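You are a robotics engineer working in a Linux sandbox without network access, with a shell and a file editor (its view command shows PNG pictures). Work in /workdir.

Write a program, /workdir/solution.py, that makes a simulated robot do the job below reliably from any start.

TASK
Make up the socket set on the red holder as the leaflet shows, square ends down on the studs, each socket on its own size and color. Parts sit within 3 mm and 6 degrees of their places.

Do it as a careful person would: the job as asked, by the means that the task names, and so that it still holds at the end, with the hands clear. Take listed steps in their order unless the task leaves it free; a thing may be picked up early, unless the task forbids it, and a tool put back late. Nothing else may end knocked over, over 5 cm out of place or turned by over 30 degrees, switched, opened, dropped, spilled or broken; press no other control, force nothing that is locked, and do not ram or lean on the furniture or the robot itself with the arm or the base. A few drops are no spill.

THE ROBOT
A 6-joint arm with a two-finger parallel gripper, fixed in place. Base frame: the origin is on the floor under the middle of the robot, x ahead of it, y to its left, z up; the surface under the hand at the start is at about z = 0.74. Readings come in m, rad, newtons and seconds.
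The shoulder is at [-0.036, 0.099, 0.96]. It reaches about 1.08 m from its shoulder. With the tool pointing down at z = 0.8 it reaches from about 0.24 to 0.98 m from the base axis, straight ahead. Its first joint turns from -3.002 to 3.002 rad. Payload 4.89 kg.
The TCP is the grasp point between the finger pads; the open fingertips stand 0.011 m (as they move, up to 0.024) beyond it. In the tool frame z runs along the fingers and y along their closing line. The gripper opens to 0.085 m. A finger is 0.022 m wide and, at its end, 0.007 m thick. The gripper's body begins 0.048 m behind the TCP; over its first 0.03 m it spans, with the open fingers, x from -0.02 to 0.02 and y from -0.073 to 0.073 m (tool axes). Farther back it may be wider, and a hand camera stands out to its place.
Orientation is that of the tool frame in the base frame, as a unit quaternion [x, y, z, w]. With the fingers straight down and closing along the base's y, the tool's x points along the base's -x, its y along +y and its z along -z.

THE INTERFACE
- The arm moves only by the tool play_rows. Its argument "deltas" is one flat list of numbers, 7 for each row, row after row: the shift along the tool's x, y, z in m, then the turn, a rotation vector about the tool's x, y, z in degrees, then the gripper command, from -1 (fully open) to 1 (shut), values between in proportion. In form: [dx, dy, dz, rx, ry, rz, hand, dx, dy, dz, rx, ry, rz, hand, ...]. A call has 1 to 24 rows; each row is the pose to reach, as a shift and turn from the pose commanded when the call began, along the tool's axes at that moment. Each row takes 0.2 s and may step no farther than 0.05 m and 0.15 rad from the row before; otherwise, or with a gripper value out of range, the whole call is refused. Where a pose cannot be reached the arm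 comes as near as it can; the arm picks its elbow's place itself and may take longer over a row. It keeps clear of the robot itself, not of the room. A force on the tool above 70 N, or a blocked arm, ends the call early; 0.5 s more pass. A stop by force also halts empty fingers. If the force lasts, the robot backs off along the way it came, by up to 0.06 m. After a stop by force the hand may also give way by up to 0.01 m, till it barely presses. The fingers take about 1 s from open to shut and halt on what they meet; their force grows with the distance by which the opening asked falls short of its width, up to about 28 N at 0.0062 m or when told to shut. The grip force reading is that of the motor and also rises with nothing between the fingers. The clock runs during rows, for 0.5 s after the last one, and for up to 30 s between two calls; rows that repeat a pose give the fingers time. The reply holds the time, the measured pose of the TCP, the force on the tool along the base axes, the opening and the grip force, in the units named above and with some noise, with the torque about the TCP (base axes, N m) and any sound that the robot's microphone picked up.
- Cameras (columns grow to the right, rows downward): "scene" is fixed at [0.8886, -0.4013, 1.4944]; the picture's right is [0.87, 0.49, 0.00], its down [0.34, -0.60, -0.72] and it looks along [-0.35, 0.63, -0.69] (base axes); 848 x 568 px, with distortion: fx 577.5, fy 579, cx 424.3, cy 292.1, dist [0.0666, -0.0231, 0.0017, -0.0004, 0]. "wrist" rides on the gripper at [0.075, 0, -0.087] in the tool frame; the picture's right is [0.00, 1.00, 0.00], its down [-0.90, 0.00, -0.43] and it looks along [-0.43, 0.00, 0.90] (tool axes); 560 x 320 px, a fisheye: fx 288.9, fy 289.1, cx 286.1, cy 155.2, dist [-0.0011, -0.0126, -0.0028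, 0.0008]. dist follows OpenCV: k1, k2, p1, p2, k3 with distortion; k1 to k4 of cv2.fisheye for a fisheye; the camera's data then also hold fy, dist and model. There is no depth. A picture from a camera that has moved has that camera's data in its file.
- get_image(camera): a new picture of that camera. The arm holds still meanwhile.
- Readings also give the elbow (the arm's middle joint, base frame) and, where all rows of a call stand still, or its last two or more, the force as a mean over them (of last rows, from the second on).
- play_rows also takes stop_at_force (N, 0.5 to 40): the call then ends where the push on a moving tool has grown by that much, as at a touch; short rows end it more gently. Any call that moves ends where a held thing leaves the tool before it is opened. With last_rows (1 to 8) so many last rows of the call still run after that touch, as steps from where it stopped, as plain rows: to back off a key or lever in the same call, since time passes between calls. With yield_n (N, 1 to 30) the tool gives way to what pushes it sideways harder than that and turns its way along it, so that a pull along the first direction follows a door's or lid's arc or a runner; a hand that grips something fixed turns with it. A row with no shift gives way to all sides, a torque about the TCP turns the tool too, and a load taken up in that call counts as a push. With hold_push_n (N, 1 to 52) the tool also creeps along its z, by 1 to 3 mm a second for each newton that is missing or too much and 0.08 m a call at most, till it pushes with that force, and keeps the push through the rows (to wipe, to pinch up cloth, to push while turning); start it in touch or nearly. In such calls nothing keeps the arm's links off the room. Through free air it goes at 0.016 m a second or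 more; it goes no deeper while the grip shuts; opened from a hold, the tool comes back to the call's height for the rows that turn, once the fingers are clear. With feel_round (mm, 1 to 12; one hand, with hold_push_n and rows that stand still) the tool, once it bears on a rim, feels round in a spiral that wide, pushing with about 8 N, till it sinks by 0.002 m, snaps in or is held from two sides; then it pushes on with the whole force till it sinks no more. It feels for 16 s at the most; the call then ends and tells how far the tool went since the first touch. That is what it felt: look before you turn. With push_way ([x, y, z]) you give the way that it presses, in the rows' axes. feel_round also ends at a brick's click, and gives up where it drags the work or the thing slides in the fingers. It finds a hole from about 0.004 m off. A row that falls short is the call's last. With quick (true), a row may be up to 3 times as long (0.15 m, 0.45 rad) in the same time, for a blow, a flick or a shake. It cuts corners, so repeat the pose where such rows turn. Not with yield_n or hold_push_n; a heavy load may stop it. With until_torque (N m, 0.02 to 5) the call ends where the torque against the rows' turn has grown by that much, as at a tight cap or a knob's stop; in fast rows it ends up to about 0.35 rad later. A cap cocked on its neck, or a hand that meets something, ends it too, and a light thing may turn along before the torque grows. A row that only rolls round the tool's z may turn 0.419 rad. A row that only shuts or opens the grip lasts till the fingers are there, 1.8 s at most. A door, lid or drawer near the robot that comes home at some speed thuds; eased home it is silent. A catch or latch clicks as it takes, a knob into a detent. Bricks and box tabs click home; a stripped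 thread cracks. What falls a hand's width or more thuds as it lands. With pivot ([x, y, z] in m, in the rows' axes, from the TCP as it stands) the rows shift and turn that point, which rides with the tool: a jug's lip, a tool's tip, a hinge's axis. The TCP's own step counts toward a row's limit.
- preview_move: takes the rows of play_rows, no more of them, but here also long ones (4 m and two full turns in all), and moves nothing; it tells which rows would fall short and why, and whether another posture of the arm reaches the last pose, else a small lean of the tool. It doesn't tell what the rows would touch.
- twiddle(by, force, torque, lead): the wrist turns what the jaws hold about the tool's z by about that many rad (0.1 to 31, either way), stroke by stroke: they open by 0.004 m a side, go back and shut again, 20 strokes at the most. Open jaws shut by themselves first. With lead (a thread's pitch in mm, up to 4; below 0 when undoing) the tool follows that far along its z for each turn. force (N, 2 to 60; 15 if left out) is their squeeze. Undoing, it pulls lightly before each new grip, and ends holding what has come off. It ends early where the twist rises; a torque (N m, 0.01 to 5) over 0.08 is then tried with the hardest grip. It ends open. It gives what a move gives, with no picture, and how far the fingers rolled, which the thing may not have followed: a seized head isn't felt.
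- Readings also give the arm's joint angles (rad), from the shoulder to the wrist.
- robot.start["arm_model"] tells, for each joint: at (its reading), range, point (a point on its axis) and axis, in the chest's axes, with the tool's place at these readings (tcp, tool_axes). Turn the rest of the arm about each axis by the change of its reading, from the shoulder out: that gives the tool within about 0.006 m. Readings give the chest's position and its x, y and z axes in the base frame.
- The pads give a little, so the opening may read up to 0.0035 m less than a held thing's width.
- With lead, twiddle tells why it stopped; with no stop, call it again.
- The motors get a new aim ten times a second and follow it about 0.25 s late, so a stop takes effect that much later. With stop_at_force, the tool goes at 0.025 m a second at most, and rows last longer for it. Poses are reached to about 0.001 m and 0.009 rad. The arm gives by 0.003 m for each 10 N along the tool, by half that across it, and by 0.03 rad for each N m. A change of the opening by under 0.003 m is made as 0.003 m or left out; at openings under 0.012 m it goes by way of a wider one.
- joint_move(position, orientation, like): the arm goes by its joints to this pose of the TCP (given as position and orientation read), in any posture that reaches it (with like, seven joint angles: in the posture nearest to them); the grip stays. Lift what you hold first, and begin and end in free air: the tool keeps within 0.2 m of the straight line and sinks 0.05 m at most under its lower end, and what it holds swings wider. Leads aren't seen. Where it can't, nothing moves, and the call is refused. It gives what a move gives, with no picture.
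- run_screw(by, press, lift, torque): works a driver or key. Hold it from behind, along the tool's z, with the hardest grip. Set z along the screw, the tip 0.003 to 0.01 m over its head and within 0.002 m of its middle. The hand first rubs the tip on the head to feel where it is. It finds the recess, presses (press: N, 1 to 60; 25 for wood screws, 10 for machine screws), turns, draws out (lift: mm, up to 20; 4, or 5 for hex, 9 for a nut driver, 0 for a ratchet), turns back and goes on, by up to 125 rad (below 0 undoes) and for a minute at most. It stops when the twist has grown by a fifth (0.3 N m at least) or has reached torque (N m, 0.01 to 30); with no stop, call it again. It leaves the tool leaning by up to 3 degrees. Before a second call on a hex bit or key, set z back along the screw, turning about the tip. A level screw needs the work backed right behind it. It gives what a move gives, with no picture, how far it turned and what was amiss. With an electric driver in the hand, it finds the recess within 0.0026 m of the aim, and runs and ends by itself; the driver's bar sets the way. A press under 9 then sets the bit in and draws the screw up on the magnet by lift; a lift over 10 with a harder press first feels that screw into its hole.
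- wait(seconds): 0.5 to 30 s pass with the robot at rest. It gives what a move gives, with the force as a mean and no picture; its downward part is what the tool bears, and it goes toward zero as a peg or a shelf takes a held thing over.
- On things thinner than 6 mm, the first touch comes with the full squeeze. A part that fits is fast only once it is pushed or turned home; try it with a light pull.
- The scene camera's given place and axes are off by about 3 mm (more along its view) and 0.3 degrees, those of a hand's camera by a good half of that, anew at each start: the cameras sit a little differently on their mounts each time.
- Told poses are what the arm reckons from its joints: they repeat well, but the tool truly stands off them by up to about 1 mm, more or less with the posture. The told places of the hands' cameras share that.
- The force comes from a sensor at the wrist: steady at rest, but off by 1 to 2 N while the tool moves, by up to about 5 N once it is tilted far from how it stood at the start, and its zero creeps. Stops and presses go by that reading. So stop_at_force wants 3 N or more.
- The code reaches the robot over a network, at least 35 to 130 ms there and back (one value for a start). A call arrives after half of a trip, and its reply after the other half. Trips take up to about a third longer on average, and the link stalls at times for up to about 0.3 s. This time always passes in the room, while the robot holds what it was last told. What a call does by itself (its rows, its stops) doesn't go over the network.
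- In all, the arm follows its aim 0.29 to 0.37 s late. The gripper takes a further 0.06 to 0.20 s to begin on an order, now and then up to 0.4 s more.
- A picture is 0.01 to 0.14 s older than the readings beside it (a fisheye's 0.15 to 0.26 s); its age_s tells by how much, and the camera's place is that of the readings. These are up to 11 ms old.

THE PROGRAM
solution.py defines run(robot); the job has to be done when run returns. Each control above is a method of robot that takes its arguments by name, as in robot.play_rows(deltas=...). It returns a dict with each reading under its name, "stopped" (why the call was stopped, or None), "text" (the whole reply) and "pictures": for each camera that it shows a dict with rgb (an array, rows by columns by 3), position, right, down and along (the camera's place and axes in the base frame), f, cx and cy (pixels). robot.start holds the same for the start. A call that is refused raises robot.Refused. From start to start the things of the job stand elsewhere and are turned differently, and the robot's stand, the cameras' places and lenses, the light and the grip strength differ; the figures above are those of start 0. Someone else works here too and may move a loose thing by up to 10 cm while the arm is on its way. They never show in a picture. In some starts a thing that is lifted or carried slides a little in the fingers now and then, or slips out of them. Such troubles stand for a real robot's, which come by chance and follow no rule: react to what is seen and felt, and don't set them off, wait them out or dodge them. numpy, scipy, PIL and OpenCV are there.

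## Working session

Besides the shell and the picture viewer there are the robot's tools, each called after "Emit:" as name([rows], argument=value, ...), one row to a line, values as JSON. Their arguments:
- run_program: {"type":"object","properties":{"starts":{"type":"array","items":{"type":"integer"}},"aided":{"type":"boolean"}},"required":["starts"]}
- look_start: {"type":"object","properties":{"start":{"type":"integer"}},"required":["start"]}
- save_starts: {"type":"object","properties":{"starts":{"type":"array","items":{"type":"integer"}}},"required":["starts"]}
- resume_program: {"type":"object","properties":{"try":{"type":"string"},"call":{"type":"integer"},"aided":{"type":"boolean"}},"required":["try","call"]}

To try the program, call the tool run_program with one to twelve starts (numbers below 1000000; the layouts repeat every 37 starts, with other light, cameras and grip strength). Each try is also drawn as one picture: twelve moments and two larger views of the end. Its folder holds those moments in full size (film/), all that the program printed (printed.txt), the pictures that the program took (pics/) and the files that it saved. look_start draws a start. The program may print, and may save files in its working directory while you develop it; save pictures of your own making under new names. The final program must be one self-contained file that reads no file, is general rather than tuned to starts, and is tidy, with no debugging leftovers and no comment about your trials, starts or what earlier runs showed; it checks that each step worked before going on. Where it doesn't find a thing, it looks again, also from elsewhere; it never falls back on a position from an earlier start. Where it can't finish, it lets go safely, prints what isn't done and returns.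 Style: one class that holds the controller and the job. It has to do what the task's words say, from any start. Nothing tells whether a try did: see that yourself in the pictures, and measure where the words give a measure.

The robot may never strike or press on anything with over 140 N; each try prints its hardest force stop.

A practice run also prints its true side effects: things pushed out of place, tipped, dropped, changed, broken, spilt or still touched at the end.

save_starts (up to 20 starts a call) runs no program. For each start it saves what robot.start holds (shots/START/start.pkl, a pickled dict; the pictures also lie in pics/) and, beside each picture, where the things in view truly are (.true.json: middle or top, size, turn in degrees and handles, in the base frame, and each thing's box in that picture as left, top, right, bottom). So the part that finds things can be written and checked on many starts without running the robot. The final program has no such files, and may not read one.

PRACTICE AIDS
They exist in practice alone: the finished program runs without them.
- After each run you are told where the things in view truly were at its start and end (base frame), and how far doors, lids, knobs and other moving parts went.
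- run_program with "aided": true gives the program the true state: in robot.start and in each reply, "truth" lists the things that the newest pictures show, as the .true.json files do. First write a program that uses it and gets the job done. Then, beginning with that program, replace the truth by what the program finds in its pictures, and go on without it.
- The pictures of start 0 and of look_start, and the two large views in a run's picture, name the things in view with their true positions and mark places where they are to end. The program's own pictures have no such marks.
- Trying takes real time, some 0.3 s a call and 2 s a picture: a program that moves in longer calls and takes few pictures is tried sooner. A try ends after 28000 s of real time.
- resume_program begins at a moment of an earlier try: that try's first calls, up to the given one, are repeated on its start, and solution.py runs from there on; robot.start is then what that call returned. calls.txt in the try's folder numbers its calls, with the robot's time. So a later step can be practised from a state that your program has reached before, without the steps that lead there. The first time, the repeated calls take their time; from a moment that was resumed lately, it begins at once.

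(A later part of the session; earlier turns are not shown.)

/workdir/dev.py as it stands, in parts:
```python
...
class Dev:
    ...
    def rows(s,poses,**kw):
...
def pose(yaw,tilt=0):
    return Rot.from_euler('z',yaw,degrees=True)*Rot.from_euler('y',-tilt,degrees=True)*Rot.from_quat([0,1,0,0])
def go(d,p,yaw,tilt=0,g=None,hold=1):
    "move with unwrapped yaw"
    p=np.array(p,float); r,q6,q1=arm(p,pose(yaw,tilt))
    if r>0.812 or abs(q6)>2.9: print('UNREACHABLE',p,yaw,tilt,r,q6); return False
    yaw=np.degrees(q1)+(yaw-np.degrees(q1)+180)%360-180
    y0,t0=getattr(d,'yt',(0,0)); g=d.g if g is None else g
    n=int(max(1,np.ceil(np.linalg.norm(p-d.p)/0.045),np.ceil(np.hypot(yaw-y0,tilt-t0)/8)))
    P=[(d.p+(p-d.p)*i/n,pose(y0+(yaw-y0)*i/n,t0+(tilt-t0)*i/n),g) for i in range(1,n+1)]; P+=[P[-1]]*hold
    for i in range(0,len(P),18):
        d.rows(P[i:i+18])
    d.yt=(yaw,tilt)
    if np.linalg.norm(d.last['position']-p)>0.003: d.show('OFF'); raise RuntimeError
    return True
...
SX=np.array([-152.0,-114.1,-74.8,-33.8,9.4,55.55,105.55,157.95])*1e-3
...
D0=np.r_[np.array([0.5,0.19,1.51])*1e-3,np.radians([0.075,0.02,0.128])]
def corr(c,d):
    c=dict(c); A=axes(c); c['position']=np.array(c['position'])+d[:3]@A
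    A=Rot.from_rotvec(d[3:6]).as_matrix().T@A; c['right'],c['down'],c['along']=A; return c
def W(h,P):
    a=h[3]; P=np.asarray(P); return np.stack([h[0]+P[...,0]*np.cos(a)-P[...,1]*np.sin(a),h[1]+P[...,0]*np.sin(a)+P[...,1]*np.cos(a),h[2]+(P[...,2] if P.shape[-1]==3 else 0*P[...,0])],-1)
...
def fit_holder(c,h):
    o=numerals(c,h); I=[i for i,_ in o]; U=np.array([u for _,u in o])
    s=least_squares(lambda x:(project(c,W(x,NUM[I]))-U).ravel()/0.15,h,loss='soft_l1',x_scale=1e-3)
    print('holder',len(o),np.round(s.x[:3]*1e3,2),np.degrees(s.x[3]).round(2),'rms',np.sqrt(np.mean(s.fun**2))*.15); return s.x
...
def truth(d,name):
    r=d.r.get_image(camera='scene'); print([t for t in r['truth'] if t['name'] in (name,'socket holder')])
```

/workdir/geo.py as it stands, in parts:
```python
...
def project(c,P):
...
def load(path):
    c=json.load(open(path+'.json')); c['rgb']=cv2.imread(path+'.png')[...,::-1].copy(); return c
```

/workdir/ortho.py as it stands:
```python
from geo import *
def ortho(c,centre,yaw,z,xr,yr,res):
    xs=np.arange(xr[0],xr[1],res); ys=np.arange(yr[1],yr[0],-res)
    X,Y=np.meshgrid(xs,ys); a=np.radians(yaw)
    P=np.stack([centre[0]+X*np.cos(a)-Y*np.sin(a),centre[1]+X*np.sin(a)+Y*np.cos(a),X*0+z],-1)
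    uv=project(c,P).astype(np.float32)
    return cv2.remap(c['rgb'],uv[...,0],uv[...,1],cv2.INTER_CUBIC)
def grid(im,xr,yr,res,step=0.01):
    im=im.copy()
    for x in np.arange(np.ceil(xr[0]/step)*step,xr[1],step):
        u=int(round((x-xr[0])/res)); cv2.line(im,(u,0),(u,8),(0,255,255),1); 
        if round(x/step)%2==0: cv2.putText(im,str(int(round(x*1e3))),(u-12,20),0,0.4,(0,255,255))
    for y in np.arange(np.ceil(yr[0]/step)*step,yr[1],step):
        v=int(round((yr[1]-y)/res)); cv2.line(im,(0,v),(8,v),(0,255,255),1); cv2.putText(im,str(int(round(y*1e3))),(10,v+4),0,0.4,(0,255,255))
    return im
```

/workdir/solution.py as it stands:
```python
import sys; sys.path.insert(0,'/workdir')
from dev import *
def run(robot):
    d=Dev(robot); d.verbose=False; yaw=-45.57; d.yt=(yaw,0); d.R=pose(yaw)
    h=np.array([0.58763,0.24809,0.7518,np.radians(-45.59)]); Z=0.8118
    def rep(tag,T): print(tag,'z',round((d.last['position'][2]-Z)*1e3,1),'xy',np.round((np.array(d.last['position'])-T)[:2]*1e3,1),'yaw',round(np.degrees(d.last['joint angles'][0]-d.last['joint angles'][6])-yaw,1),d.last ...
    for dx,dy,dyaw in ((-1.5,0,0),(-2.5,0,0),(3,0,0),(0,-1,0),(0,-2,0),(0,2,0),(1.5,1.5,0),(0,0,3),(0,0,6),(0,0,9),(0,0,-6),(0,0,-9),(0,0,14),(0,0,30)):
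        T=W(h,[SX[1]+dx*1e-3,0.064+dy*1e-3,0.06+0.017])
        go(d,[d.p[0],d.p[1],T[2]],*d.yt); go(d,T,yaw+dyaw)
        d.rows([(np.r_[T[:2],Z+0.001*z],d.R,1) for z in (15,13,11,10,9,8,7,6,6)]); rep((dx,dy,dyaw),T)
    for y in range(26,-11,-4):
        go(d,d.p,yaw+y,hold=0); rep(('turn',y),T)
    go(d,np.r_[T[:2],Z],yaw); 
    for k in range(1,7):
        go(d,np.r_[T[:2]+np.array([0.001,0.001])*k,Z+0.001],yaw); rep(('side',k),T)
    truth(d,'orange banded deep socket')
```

```bash
cd /workdir; sed -i "s/if np.linalg.norm(d.last\['position'\]-p)>0.003/if np.linalg.norm(d.last['position']-p)>0.012/" dev.py; python3 - <<'E'
s=open('solution.py').read()
a=s.index("    for dx,dy,dyaw in")
s=s[:a]+'''    for dx,dy,y0,step in ((0,0,30,3),(1,1,30,3),(0,-1,30,6),(0,0,-30,10)):
        T=W(h,[SX[1]+dx*1e-3,0.064+dy*1e-3,0.06+0.017])
        go(d,[d.p[0],d.p[1],T[2]],*d.yt); go(d,T,yaw+y0)
        d.rows([(np.r_[T[:2],Z+0.001*z],d.R,1) for z in (15,13,11,10,9,8,7,7)]); rep((dx,dy,y0),T)
        ys=np.linspace(y0,-y0/2,int(45/step)+1)[1:]
        d.rows([(d.p,pose(yaw+y),1) for y in ys]); d.yt=(yaw+ys[-1],0); rep(('turn',step),T)
        go(d,d.p,yaw); rep('back',T)
        go(d,d.p-[0,0,0.007],yaw); rep('down',T)
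        truth(d,'orange banded deep socket')
    for k in range(1,7):
        go(d,np.r_[T[:2]+np.array([0.001,0.001])*k,Z+0.001],yaw); rep(('side',k),T)
    truth(d,'orange banded deep socket')
'''
open('solution.py','w').write(s)
E
sed -i "s/print(\[t for t in r\['truth'\] if t\['name'\] in (name,'socket holder')\])/print([(t['centre'],t['yaw'],t['tilt']) for t in r['truth'] if t['name'] in (name,'socket holder')])/" dev.py
```

```text
(no output)
```

Emit:
resume_program(try="runs/007_start0", call=27, aided=true)

```text
start 0: the program ran to its end; ended at 88 s after 35 calls; force stops 0; side effects: so deep15 is still touched; picture: runs/010_start0/film.png
truly, at the start (base frame, m): socket holder middle [0.588, 0.249, 0.759], turned -46.0 degrees; red banded socket middle [0.386, 0.398, 0.759], turned 59.0 degrees; red banded deep socket middle [0.787, 0.053, 0.779], turned 122.0 degrees; orange banded socket middle [0.663, -0.124, 0.759], turned -12.0 degrees; orange banded deep socket middle [0.762, 0.002, 0.779], turned 21.0 degrees; yellow banded socket middle [0.4, 0.493, 0.759], turned 73.0 degrees; yellow banded deep socket middle [0.442, 0.091, 0.779], turned -120.0 degrees; green banded socket middle [0.358, 0.534, 0.759], turned 96.0 degrees; green banded deep socket middle [0.46, 0.544, 0.779], turned 130.0 degrees; blue banded socket middle [0.817, 0.092, 0.759], turned 146.0 degrees; blue banded deep socket middle [0.255, 0.292, 0.779], turned 102.0 degrees; purple banded socket middle [0.902, 0.159, 0.759], turned 135.0 degrees; purple banded deep socket middle [0.353, 0.355, 0.779], turned -51.0 degrees; white banded socket middle [0.887, 0.024, 0.759], turned -68.0 degrees; white banded deep socket middle [0.605, 0.43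, 0.779], turned 139.0 degrees; square drive adapter middle [0.525, 0.504, 0.759], turned 154.0 degrees
truly, at the end (base frame, m): socket holder middle [0.589, 0.251, 0.759], turned -46.0 degrees; red banded socket middle [0.386, 0.398, 0.759], turned 59.0 degrees; red banded deep socket middle [0.787, 0.053, 0.779], turned 122.0 degrees; orange banded socket middle [0.663, -0.124, 0.759], turned -12.0 degrees; orange banded deep socket middle [0.556, 0.378, 0.792], turned -48.0 degrees; yellow banded socket middle [0.4, 0.493, 0.759], turned 73.0 degrees; yellow banded deep socket middle [0.442, 0.091, 0.779], turned -120.0 degrees; green banded socket middle [0.358, 0.534, 0.759], turned 96.0 degrees; green banded deep socket middle [0.46, 0.544, 0.779], turned 130.0 degrees; blue banded socket middle [0.817, 0.092, 0.759], turned 146.0 degrees; blue banded deep socket middle [0.255, 0.292, 0.779], turned 102.0 degrees; purple banded socket middle [0.902, 0.159, 0.759], turned 135.0 degrees; purple banded deep socket middle [0.353, 0.355, 0.779], turned -51.0 degrees; white banded socket middle [0.887, 0.024, 0.759], turned -68.0 degrees; white banded deep socket middle [0.605, 0.43, 0.779], turned 139.0 degrees; square drive adapter middle [0.525, 0.504, 0.759], turned 154.0 degrees
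(0, 0, 30) z 12.3 xy [0.2 0. ] yaw 29.8 [-1.0, 2.5, 11.0] [0.1, -0.01, -0.02] 
('turn', 3) z 7.1 xy [ 0.4 -0.7] yaw -14.8 [3.2, 1.8, -0.5] [0.08, -0.12, 0.17] 
back z 6.8 xy [ 0.1 -0.2] yaw -0.3 [3.6, 2.7, -2.2] [0.11, -0.09, -0.17] 
down z 2.7 xy [0.1 0.1] yaw -0.3 [1.8, 2.4, 3.9] [0.0, -0.08, -0.12] 
[([0.588, 0.249, 0.759], -46.0, 0), ([0.554, 0.375, 0.793], -43.0, 1)]
(1, 1, 30) z 12.6 xy [ 0.7 -0.6] yaw 30.2 [-1.3, -0.5, 10.9] [-0.09, 0.14, -0.01] 
('turn', 3) z 6.3 xy [-0.8 -0.8] yaw -14.9 [-3.0, -1.1, -2.1] [-0.1, 0.18, 0.21] 
back z 6.8 xy [-0.5 -0.8] yaw -0.4 [0.0, -1.2, -2.7] [-0.13, 0.06, -0.16] 
down z 2.5 xy [-0.7 -0.9] yaw -0.3 [-1.0, -1.0, 4.3] [-0.07, 0.04, -0.08] 
[([0.588, 0.249, 0.759], -45.0, 0), ([0.554, 0.375, 0.793], -43.0, 1)]
(0, -1, 30) z 12.1 xy [0.8 0.5] yaw 29.9 [2.1, 0.7, 10.4] [0.09, -0.01, -0.02] 
('turn', 6) z 7.0 xy [ 0.1 -0.5] yaw -14.8 [3.3, 1.4, -2.4] [0.02, -0.06, 0.19] 
back z 6.5 xy [ 0.2 -0.2] yaw -0.6 [3.6, 2.5, -2.8] [0.09, -0.17, -0.21] 
down z 2.6 xy [0.5 0.2] yaw -0.3 [1.9, 1.7, 4.3] [0.03, -0.05, -0.11] 
[([0.588, 0.249, 0.759], -45.0, 0), ([0.553, 0.374, 0.794], -43.0, 1)]
(0, 0, -30) z 11.9 xy [-0.5 -0.5] yaw -29.9 [-2.9, -1.0, 11.7] [-0.15, 0.15, 0.03] 
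('turn', 10) z 7.1 xy [-0.2 -0.6] yaw 14.9 [0.2, 0.7, 0.1] [-0.08, 0.04, -0.15] 
back z 6.8 xy [-0.5 -0.6] yaw 0.2 [0.4, 0.2, -3.2] [-0.03, 0.01, 0.19] 
down z 1.5 xy [-0.3 -0.7] yaw 0.1 [-0.3, -0.3, 2.8] [0.01, -0.04, 0.07] 
[([0.587, 0.249, 0.759], -45.0, 0), ([0.552, 0.375, 0.792], -48.0, 0)]
('side', 1) z 1.2 xy [-0.  -0.5] yaw 0.1 [-2.1, -1.6, 0.4] [-0.02, 0.07, 0.09] 
('side', 2) z 1.1 xy [0.4 0. ] yaw 0.2 [-5.7, -6.1, 1.3] [-0.23, 0.24, 0.13] 
('side', 3) z 0.9 xy [0.6 0.2] yaw 0.2 [-6.1, -6.5, 1.3] [-0.34, 0.29, 0.13] 
('side', 4) z 0.8 xy [2.1 1.5] yaw 0.1 [-6.0, -6.4, -0.3] [-0.26, 0.22, 0.09] 
('side', 5) z 0.8 xy [2.9 2.1] yaw 0.1 [-5.8, -6.9, -0.6] [-0.23, 0.26, 0.07] 
('side', 6) z 0.7 xy [3.8 2.7] yaw 0.1 [-6.5, -7.2, 0.4] [-0.27, 0.28, 0.07] 
[([0.589, 0.251, 0.759], -46.0, 0), ([0.556, 0.378, 0.792], -48.0, 2)]
```

```bash
cd /workdir; python3 -c "
import json,pickle,numpy as np
from ortho import *
o=[];im=np.full((700,1300,3),255,np.uint8)
for i in range(26):
    t=json.load(open(f'shots/{i}/pics/000_scene.true.json'))['things']
    h=np.array(t[0]['centre'][:2]); a=np.radians(-45); R=np.array([[np.cos(a),np.sin(a)],[-np.sin(a),np.cos(a)]])
    P=(np.array([x['centre'][:2] for x in t[1:]])-h)@R.T; b=(np.array([0.06,0])-h)@R.T
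    for p in P: cv2.circle(im,(int(650+p[0]*1e3),int(300-p[1]*1e3)),4,(0,0,0),-1)
    print(i,P.min(0).round(2),P.max(0).round(2),b.round(2))
    if i in (0,3,5,6,13,15,19,22):
        c=load(f'shots/{i}/pics/000_scene'); o.append(ortho(c,h,-45,0.74,(-.9,.9),(-.4,.6),0.002))
cv2.rectangle(im,(650-185,200),(650+185,400),(0,0,255))
cv2.imwrite('v/b.png',im)
cv2.imwrite('v/a.png',np.vstack([np.hstack(o[i:i+2]) for i in range(0,len(o),2)])[...,::-1])
"
```

```text
0 [-0.36 -0.21] [0.37 0.16] [-0.2  -0.55]
1 [-0.43 -0.23] [0.4  0.15] [-0.22 -0.69]
2 [-0.42 -0.22] [0.35 0.12] [-0.25 -0.59]
3 [-0.43 -0.23] [0.42 0.13] [-0.3  -0.66]
4 [-0.35 -0.22] [0.46 0.25] [-0.22 -0.62]
5 [-0.4  -0.22] [0.46 0.17] [-0.17 -0.7 ]
6 [-0.43 -0.2 ] [0.43 0.03] [-0.28 -0.68]
7 [-0.46 -0.22] [0.36 0.14] [-0.21 -0.59]
8 [-0.33 -0.2 ] [0.41 0.24] [-0.19 -0.57]
9 [-0.41 -0.19] [0.34 0.21] [-0.27 -0.59]
10 [-0.34 -0.22] [0.47 0.17] [-0.19 -0.64]
11 [-0.46 -0.22] [0.43 0.15] [-0.2  -0.68]
12 [-0.48 -0.23] [0.38 0.18] [-0.17 -0.76]
13 [-0.39 -0.19] [0.41 0.2 ] [-0.23 -0.62]
14 [-0.38 -0.23] [0.46 0.27] [-0.11 -0.6 ]
15 [-0.37 -0.22] [0.41 0.17] [-0.16 -0.74]
16 [-0.47 -0.21] [0.43 0.22] [-0.21 -0.58]
17 [-0.32 -0.22] [0.52 0.17] [-0.3  -0.58]
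18 [-0.41 -0.23] [0.4  0.17] [-0.2  -0.54]
19 [-0.43 -0.23] [0.41 0.14] [ 0.09 -0.7 ]
20 [-0.39 -0.19] [0.43 0.17] [-0.3  -0.64]
21 [-0.38 -0.18] [0.4  0.12] [ 0.13 -0.62]
22 [-0.38 -0.19] [0.4  0.24] [-0.21 -0.67]
23 [-0.42 -0.22] [0.4  0.19] [-0.29 -0.68]
24 [-0.47 -0.19] [0.39 0.26] [-0.31 -0.69]
25 [-0.34 -0.22] [0.43 0.23] [-0.3  -0.69]
```

View /workdir/v/a.png

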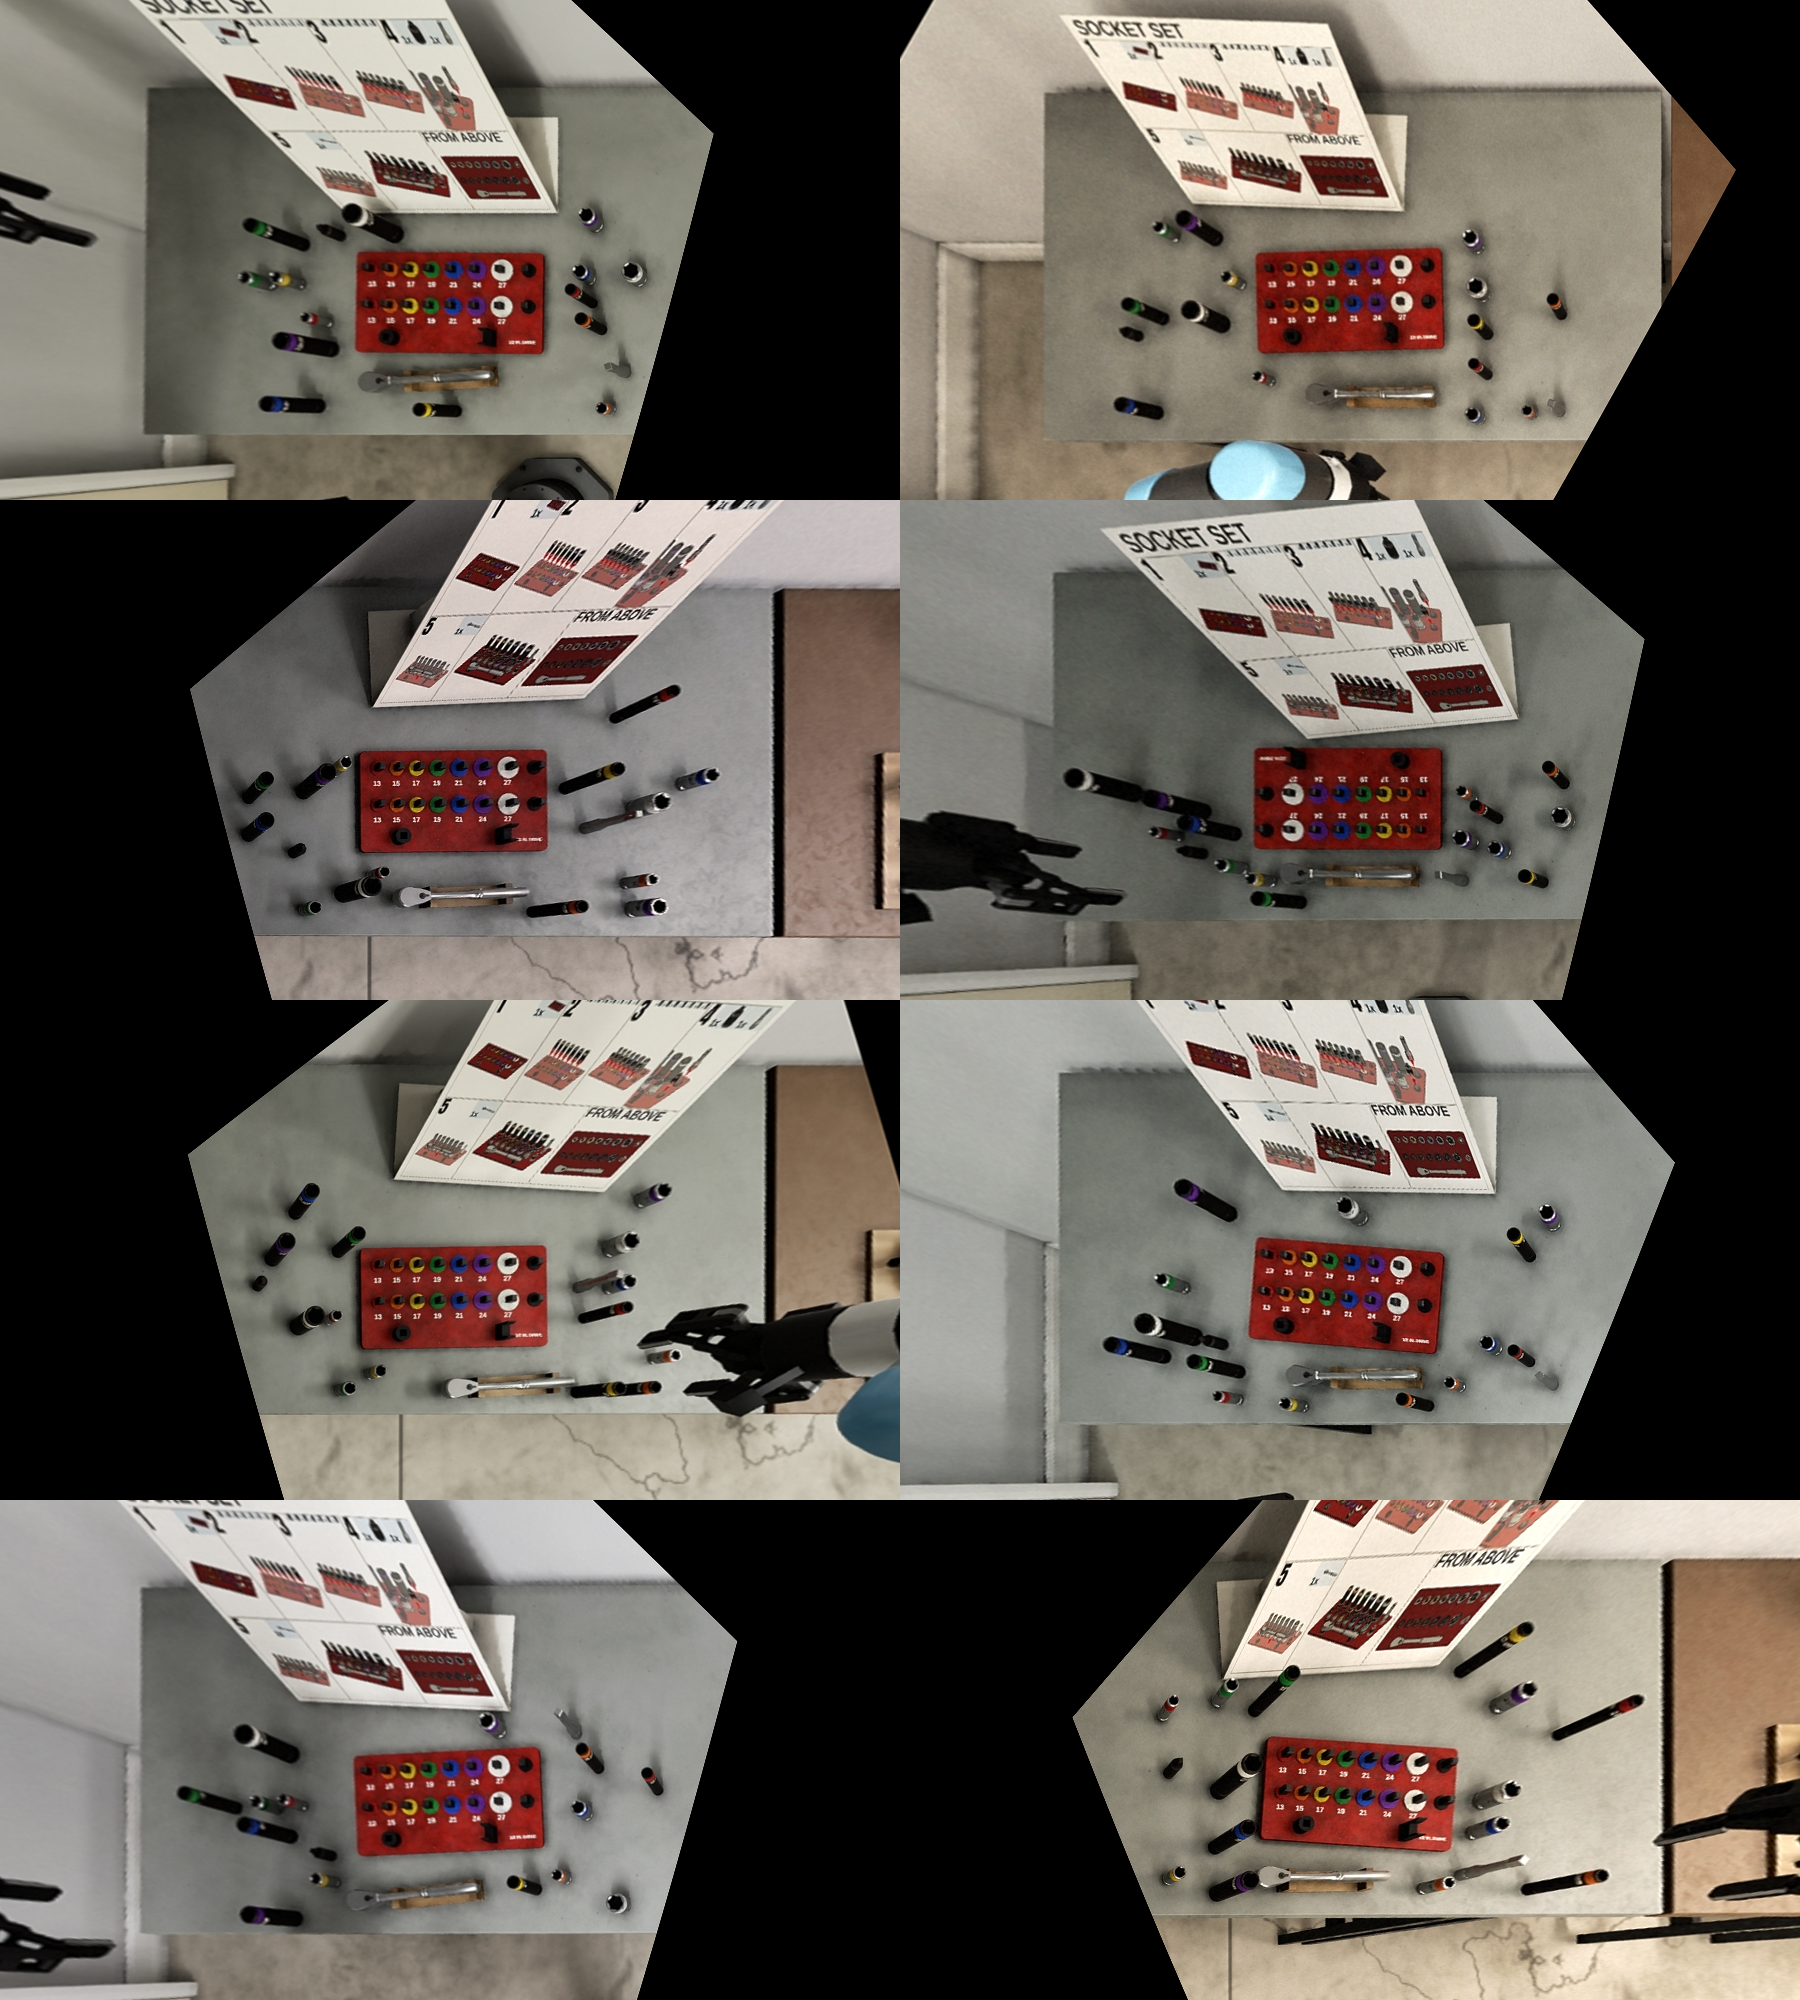

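```bash
cd /workdir; cat > m1.py <<'E'
from ortho import *
from dev import corr,D0,W
D=D0+np.array([0,0.0004,0.0009,0,0,0])
L=lambda n:corr(load('runs/'+n),D)
def vert(c,centre,yaw,xr,zr,res,y=0):
    X,Z=np.meshgrid(np.arange(xr[0],xr[1],res),np.arange(zr[1],zr[0],-res)); a=np.radians(yaw)
    P=np.stack([centre[0]+X*np.cos(a)-y*np.sin(a),centre[1]+X*np.sin(a)+y*np.cos(a),Z+0.74],-1)
    uv=project(c,P).astype(np.float32); return grid(cv2.remap(c['rgb'],uv[...,0],uv[...,1],cv2.INTER_CUBIC),xr,zr,res)
if __name__=='__main__':
    xr,yr,res=(-.14,.14),(-.03,.03),0.0002; o=[]
    for n,z in (('005_start0/r0',0.768),('005_start0/r1',0.774),('005_start0/r2',0.768),('004_start0/ratchet',0.768)):
        o.append(grid(ortho(L(n),[0.463,0.157],-41,z,xr,yr,res),xr,yr,res))
    for n in ('006_start0/r4','006_start0/hb'):
        o.append(vert(L(n),[0.463,0.157],-41,xr,(-0.005,0.055),res))
    cv2.imwrite('v/a.png',(255*(np.vstack(o)[...,::-1]/255)**0.7).astype(np.uint8))
E
python3 m1.py
```

```text
(no output)
```

View /workdir/v/a.png

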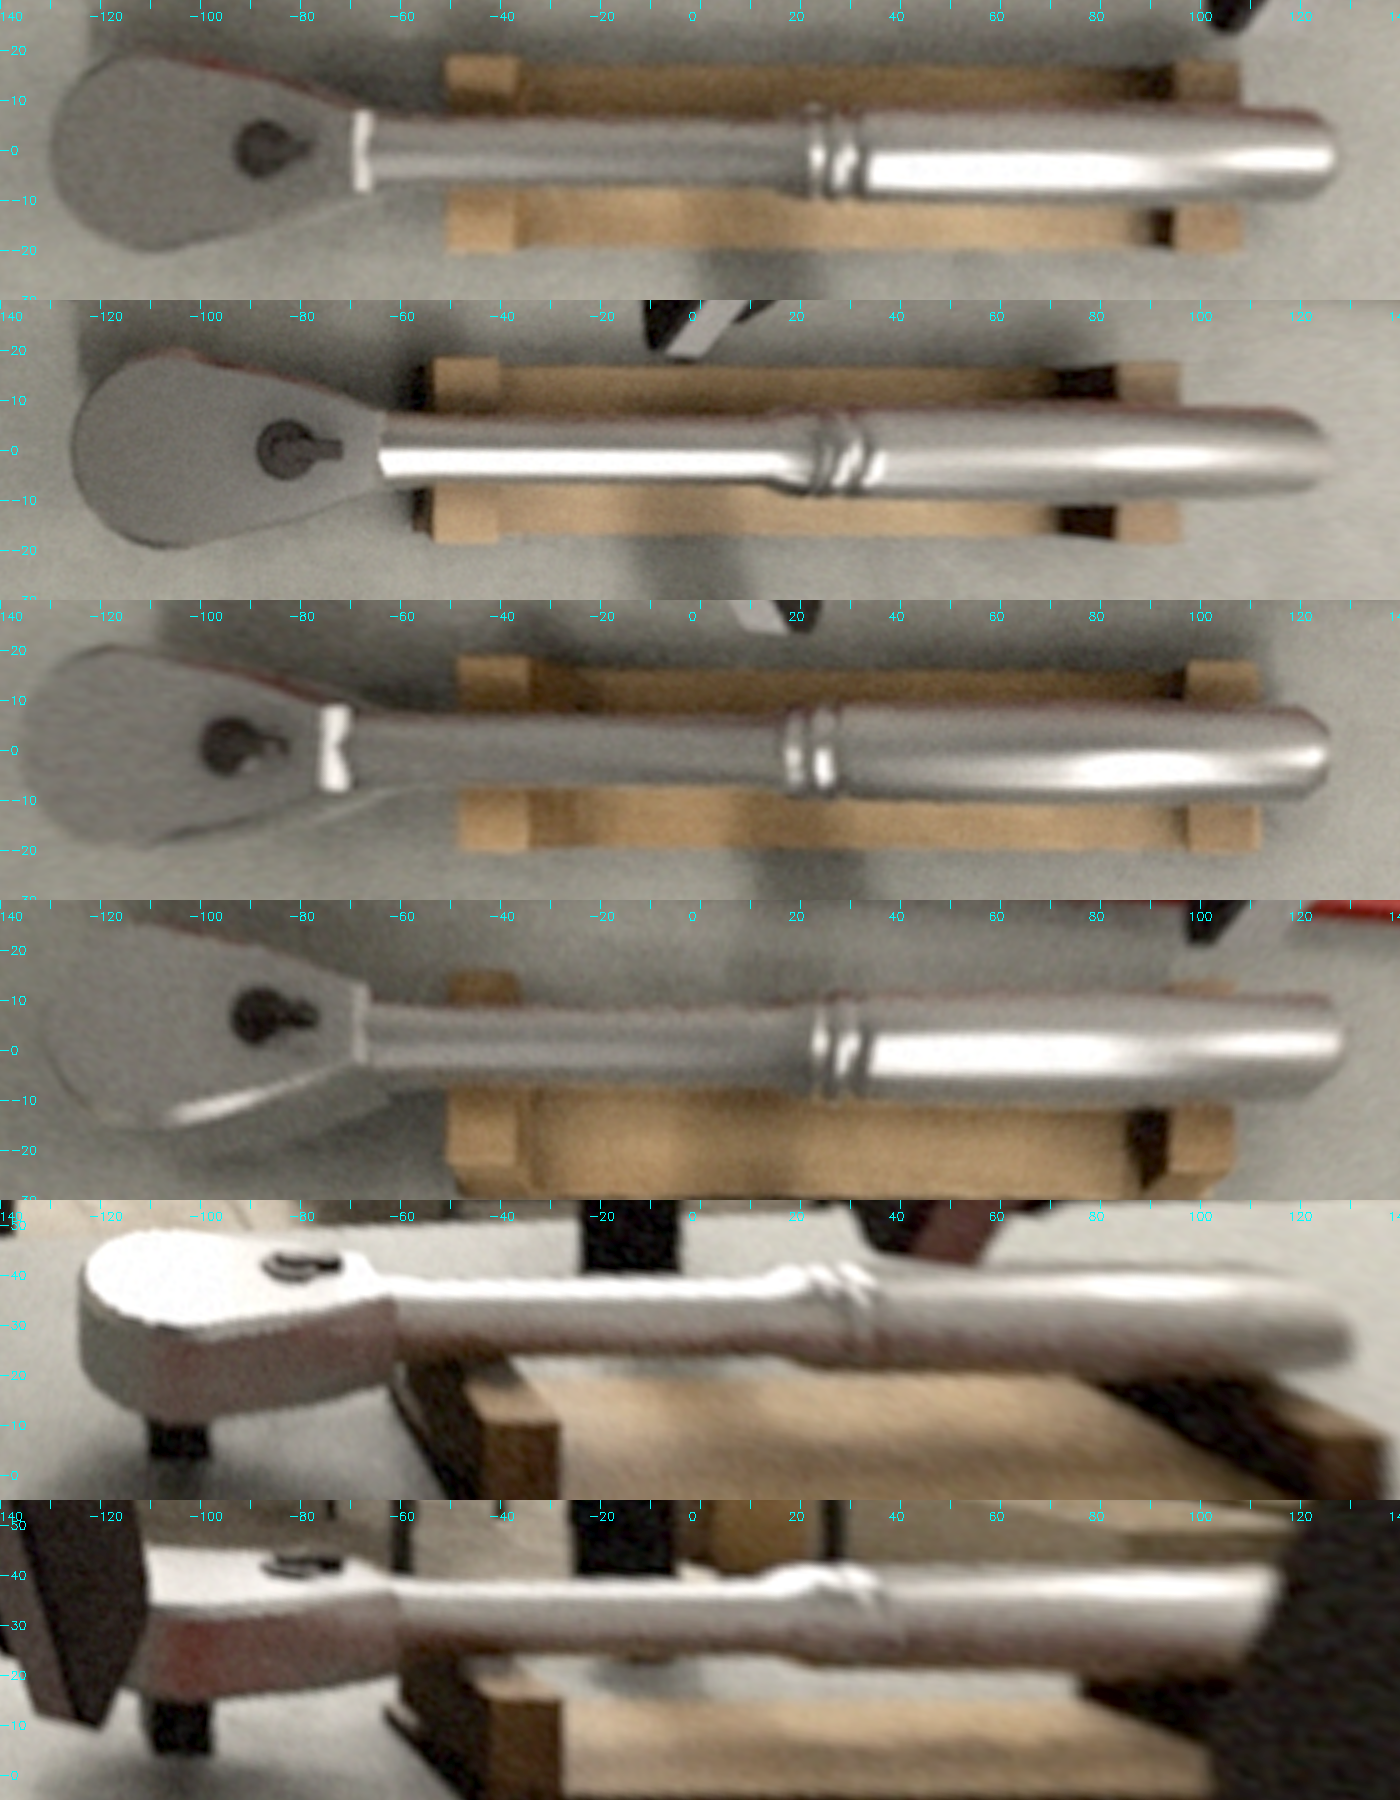

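```bash
cd /workdir; cat > m2.py <<'E'
from m1 import *
from dev import fit_holder
import glob
h0=np.array([0.5876,0.2481,0.7505,np.radians(-45.59)])
rows=[]
names=['005_start0/h3','005_start0/h6','005_start0/h9','005_start0/h12','004_start0/holder0','005_start0/hs0']
C=[L(n) for n in names]; H=[fit_holder(c,h0) for c in C]
for z in (0.012,0.015):
    xr,yr=(-.13,-.085),(-.0925,-.0475)
    rows.append(np.hstack([grid(ortho(c,h[:2],np.degrees(h[3]),h[2]+z,xr,yr,0.00015),xr,yr,0.00015)[:300,:300] for c,h in zip(C,H)]))
names=['005_start0/h4','005_start0/h7','005_start0/h10','005_start0/h13','004_start0/holder2','005_start0/hs2']
C=[L(n) for n in names]; H=[fit_holder(c,h0) for c in C]
for z in (0.015,0.0285):
    xr,yr=(.065,.11),(-.0925,-.0475)
    rows.append(np.hstack([grid(ortho(c,h[:2],np.degrees(h[3]),h[2]+z,xr,yr,0.00015),xr,yr,0.00015)[:300,:300] for c,h in zip(C,H)]))
cv2.imwrite('v/a.png',(255*(np.vstack(rows)[...,::-1]/255)**0.5).astype(np.uint8))
E
python3 m2.py
```

```text
holder 12 [588.12 247.11 750.86] -45.67 rms 0.08744386810422189
holder 11 [588.09 248.42 750.93] -45.63 rms 0.15187764074415008
holder 10 [586.78 248.39 751.57] -45.59 rms 0.11453916663494118
holder 11 [586.8  248.04 751.33] -45.63 rms 0.07831489027794405
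holder 11 [588.09 248.55 750.76] -45.61 rms 0.0893027443108503
holder 12 [588.2  248.54 751.22] -45.65 rms 0.1415280433293321
holder 4 [588.08 247.32 751.54] -45.63 rms 0.11294298207002475
holder 11 [587.87 248.39 751.21] -45.55 rms 0.1007070191360469
holder 10 [586.7  248.69 751.6 ] -45.55 rms 0.12238053433364156
holder 8 [586.65 248.29 751.83] -45.61 rms 0.08831220871756283
holder 11 [587.62 249.07 751.1 ] -45.53 rms 0.10401847472772673
holder 6 [588.27 248.33 751.32] -45.51 rms 0.13518204685918242
```

View /workdir/v/a.png

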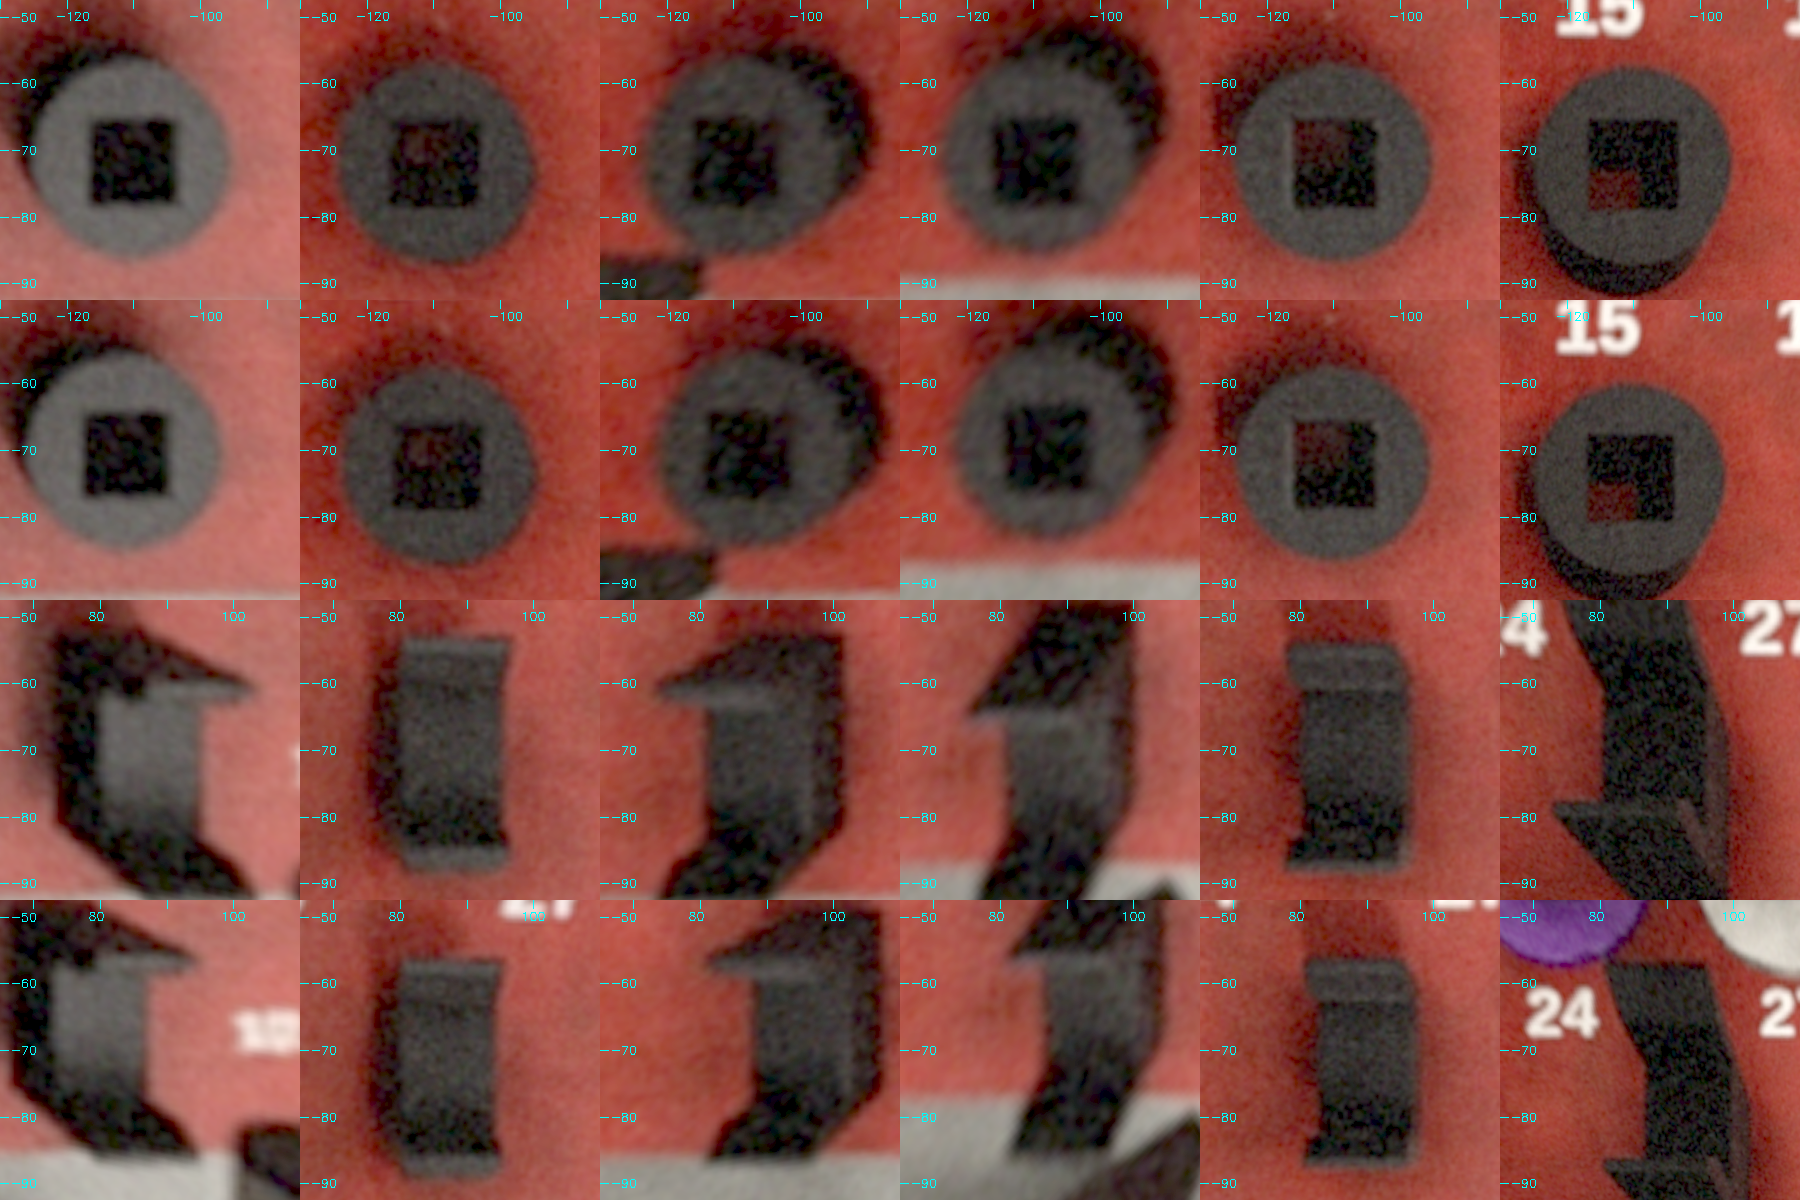

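```bash
cd /workdir; cat > m3.py <<'E'
from m1 import *
c=load('shots/0/pics/000_scene')
a=np.array([0.8620718,0.22490358,0.74]); b=np.array([0.56542202,0.53751188,0.74]); e=(a-b)/np.linalg.norm(a-b); m=(a+b)/2; f=np.array([-e[1],e[0],0])
o=[]
for cam in (c,corr(load('runs/004_start0/leaf'),D0)):
    up=f*np.sin(np.radians(30))+np.array([0,0,np.cos(np.radians(30))])
    xr,yr,res=(-.24,.24),(-.02,.32),0.0006
    X,Y=np.meshgrid(np.arange(*xr,res),np.arange(yr[1],yr[0],-res)); uv=project(cam,m+X[...,None]*e+Y[...,None]*up).astype(np.float32)
    o.append(grid(cv2.remap(cam['rgb'],uv[...,0],uv[...,1],cv2.INTER_CUBIC),xr,yr,res,0.02))
cv2.imwrite('v/a.png',np.hstack(o)[...,::-1])
E
python3 m3.py; python3 - <<'E'
import cv2,numpy as np
a=[cv2.imread(f'/workdir/shots/{i}/pics/000_wrist.png') for i in (1,2,3,4,6,9,10,12,13,14,16,17,18,19,20,21)]
cv2.imwrite('/workdir/v/b.png',cv2.resize(np.vstack([np.hstack(a[i:i+4]) for i in range(0,16,4)]),None,fx=.85,fy=.85))
E
```

```text
(no output)
```

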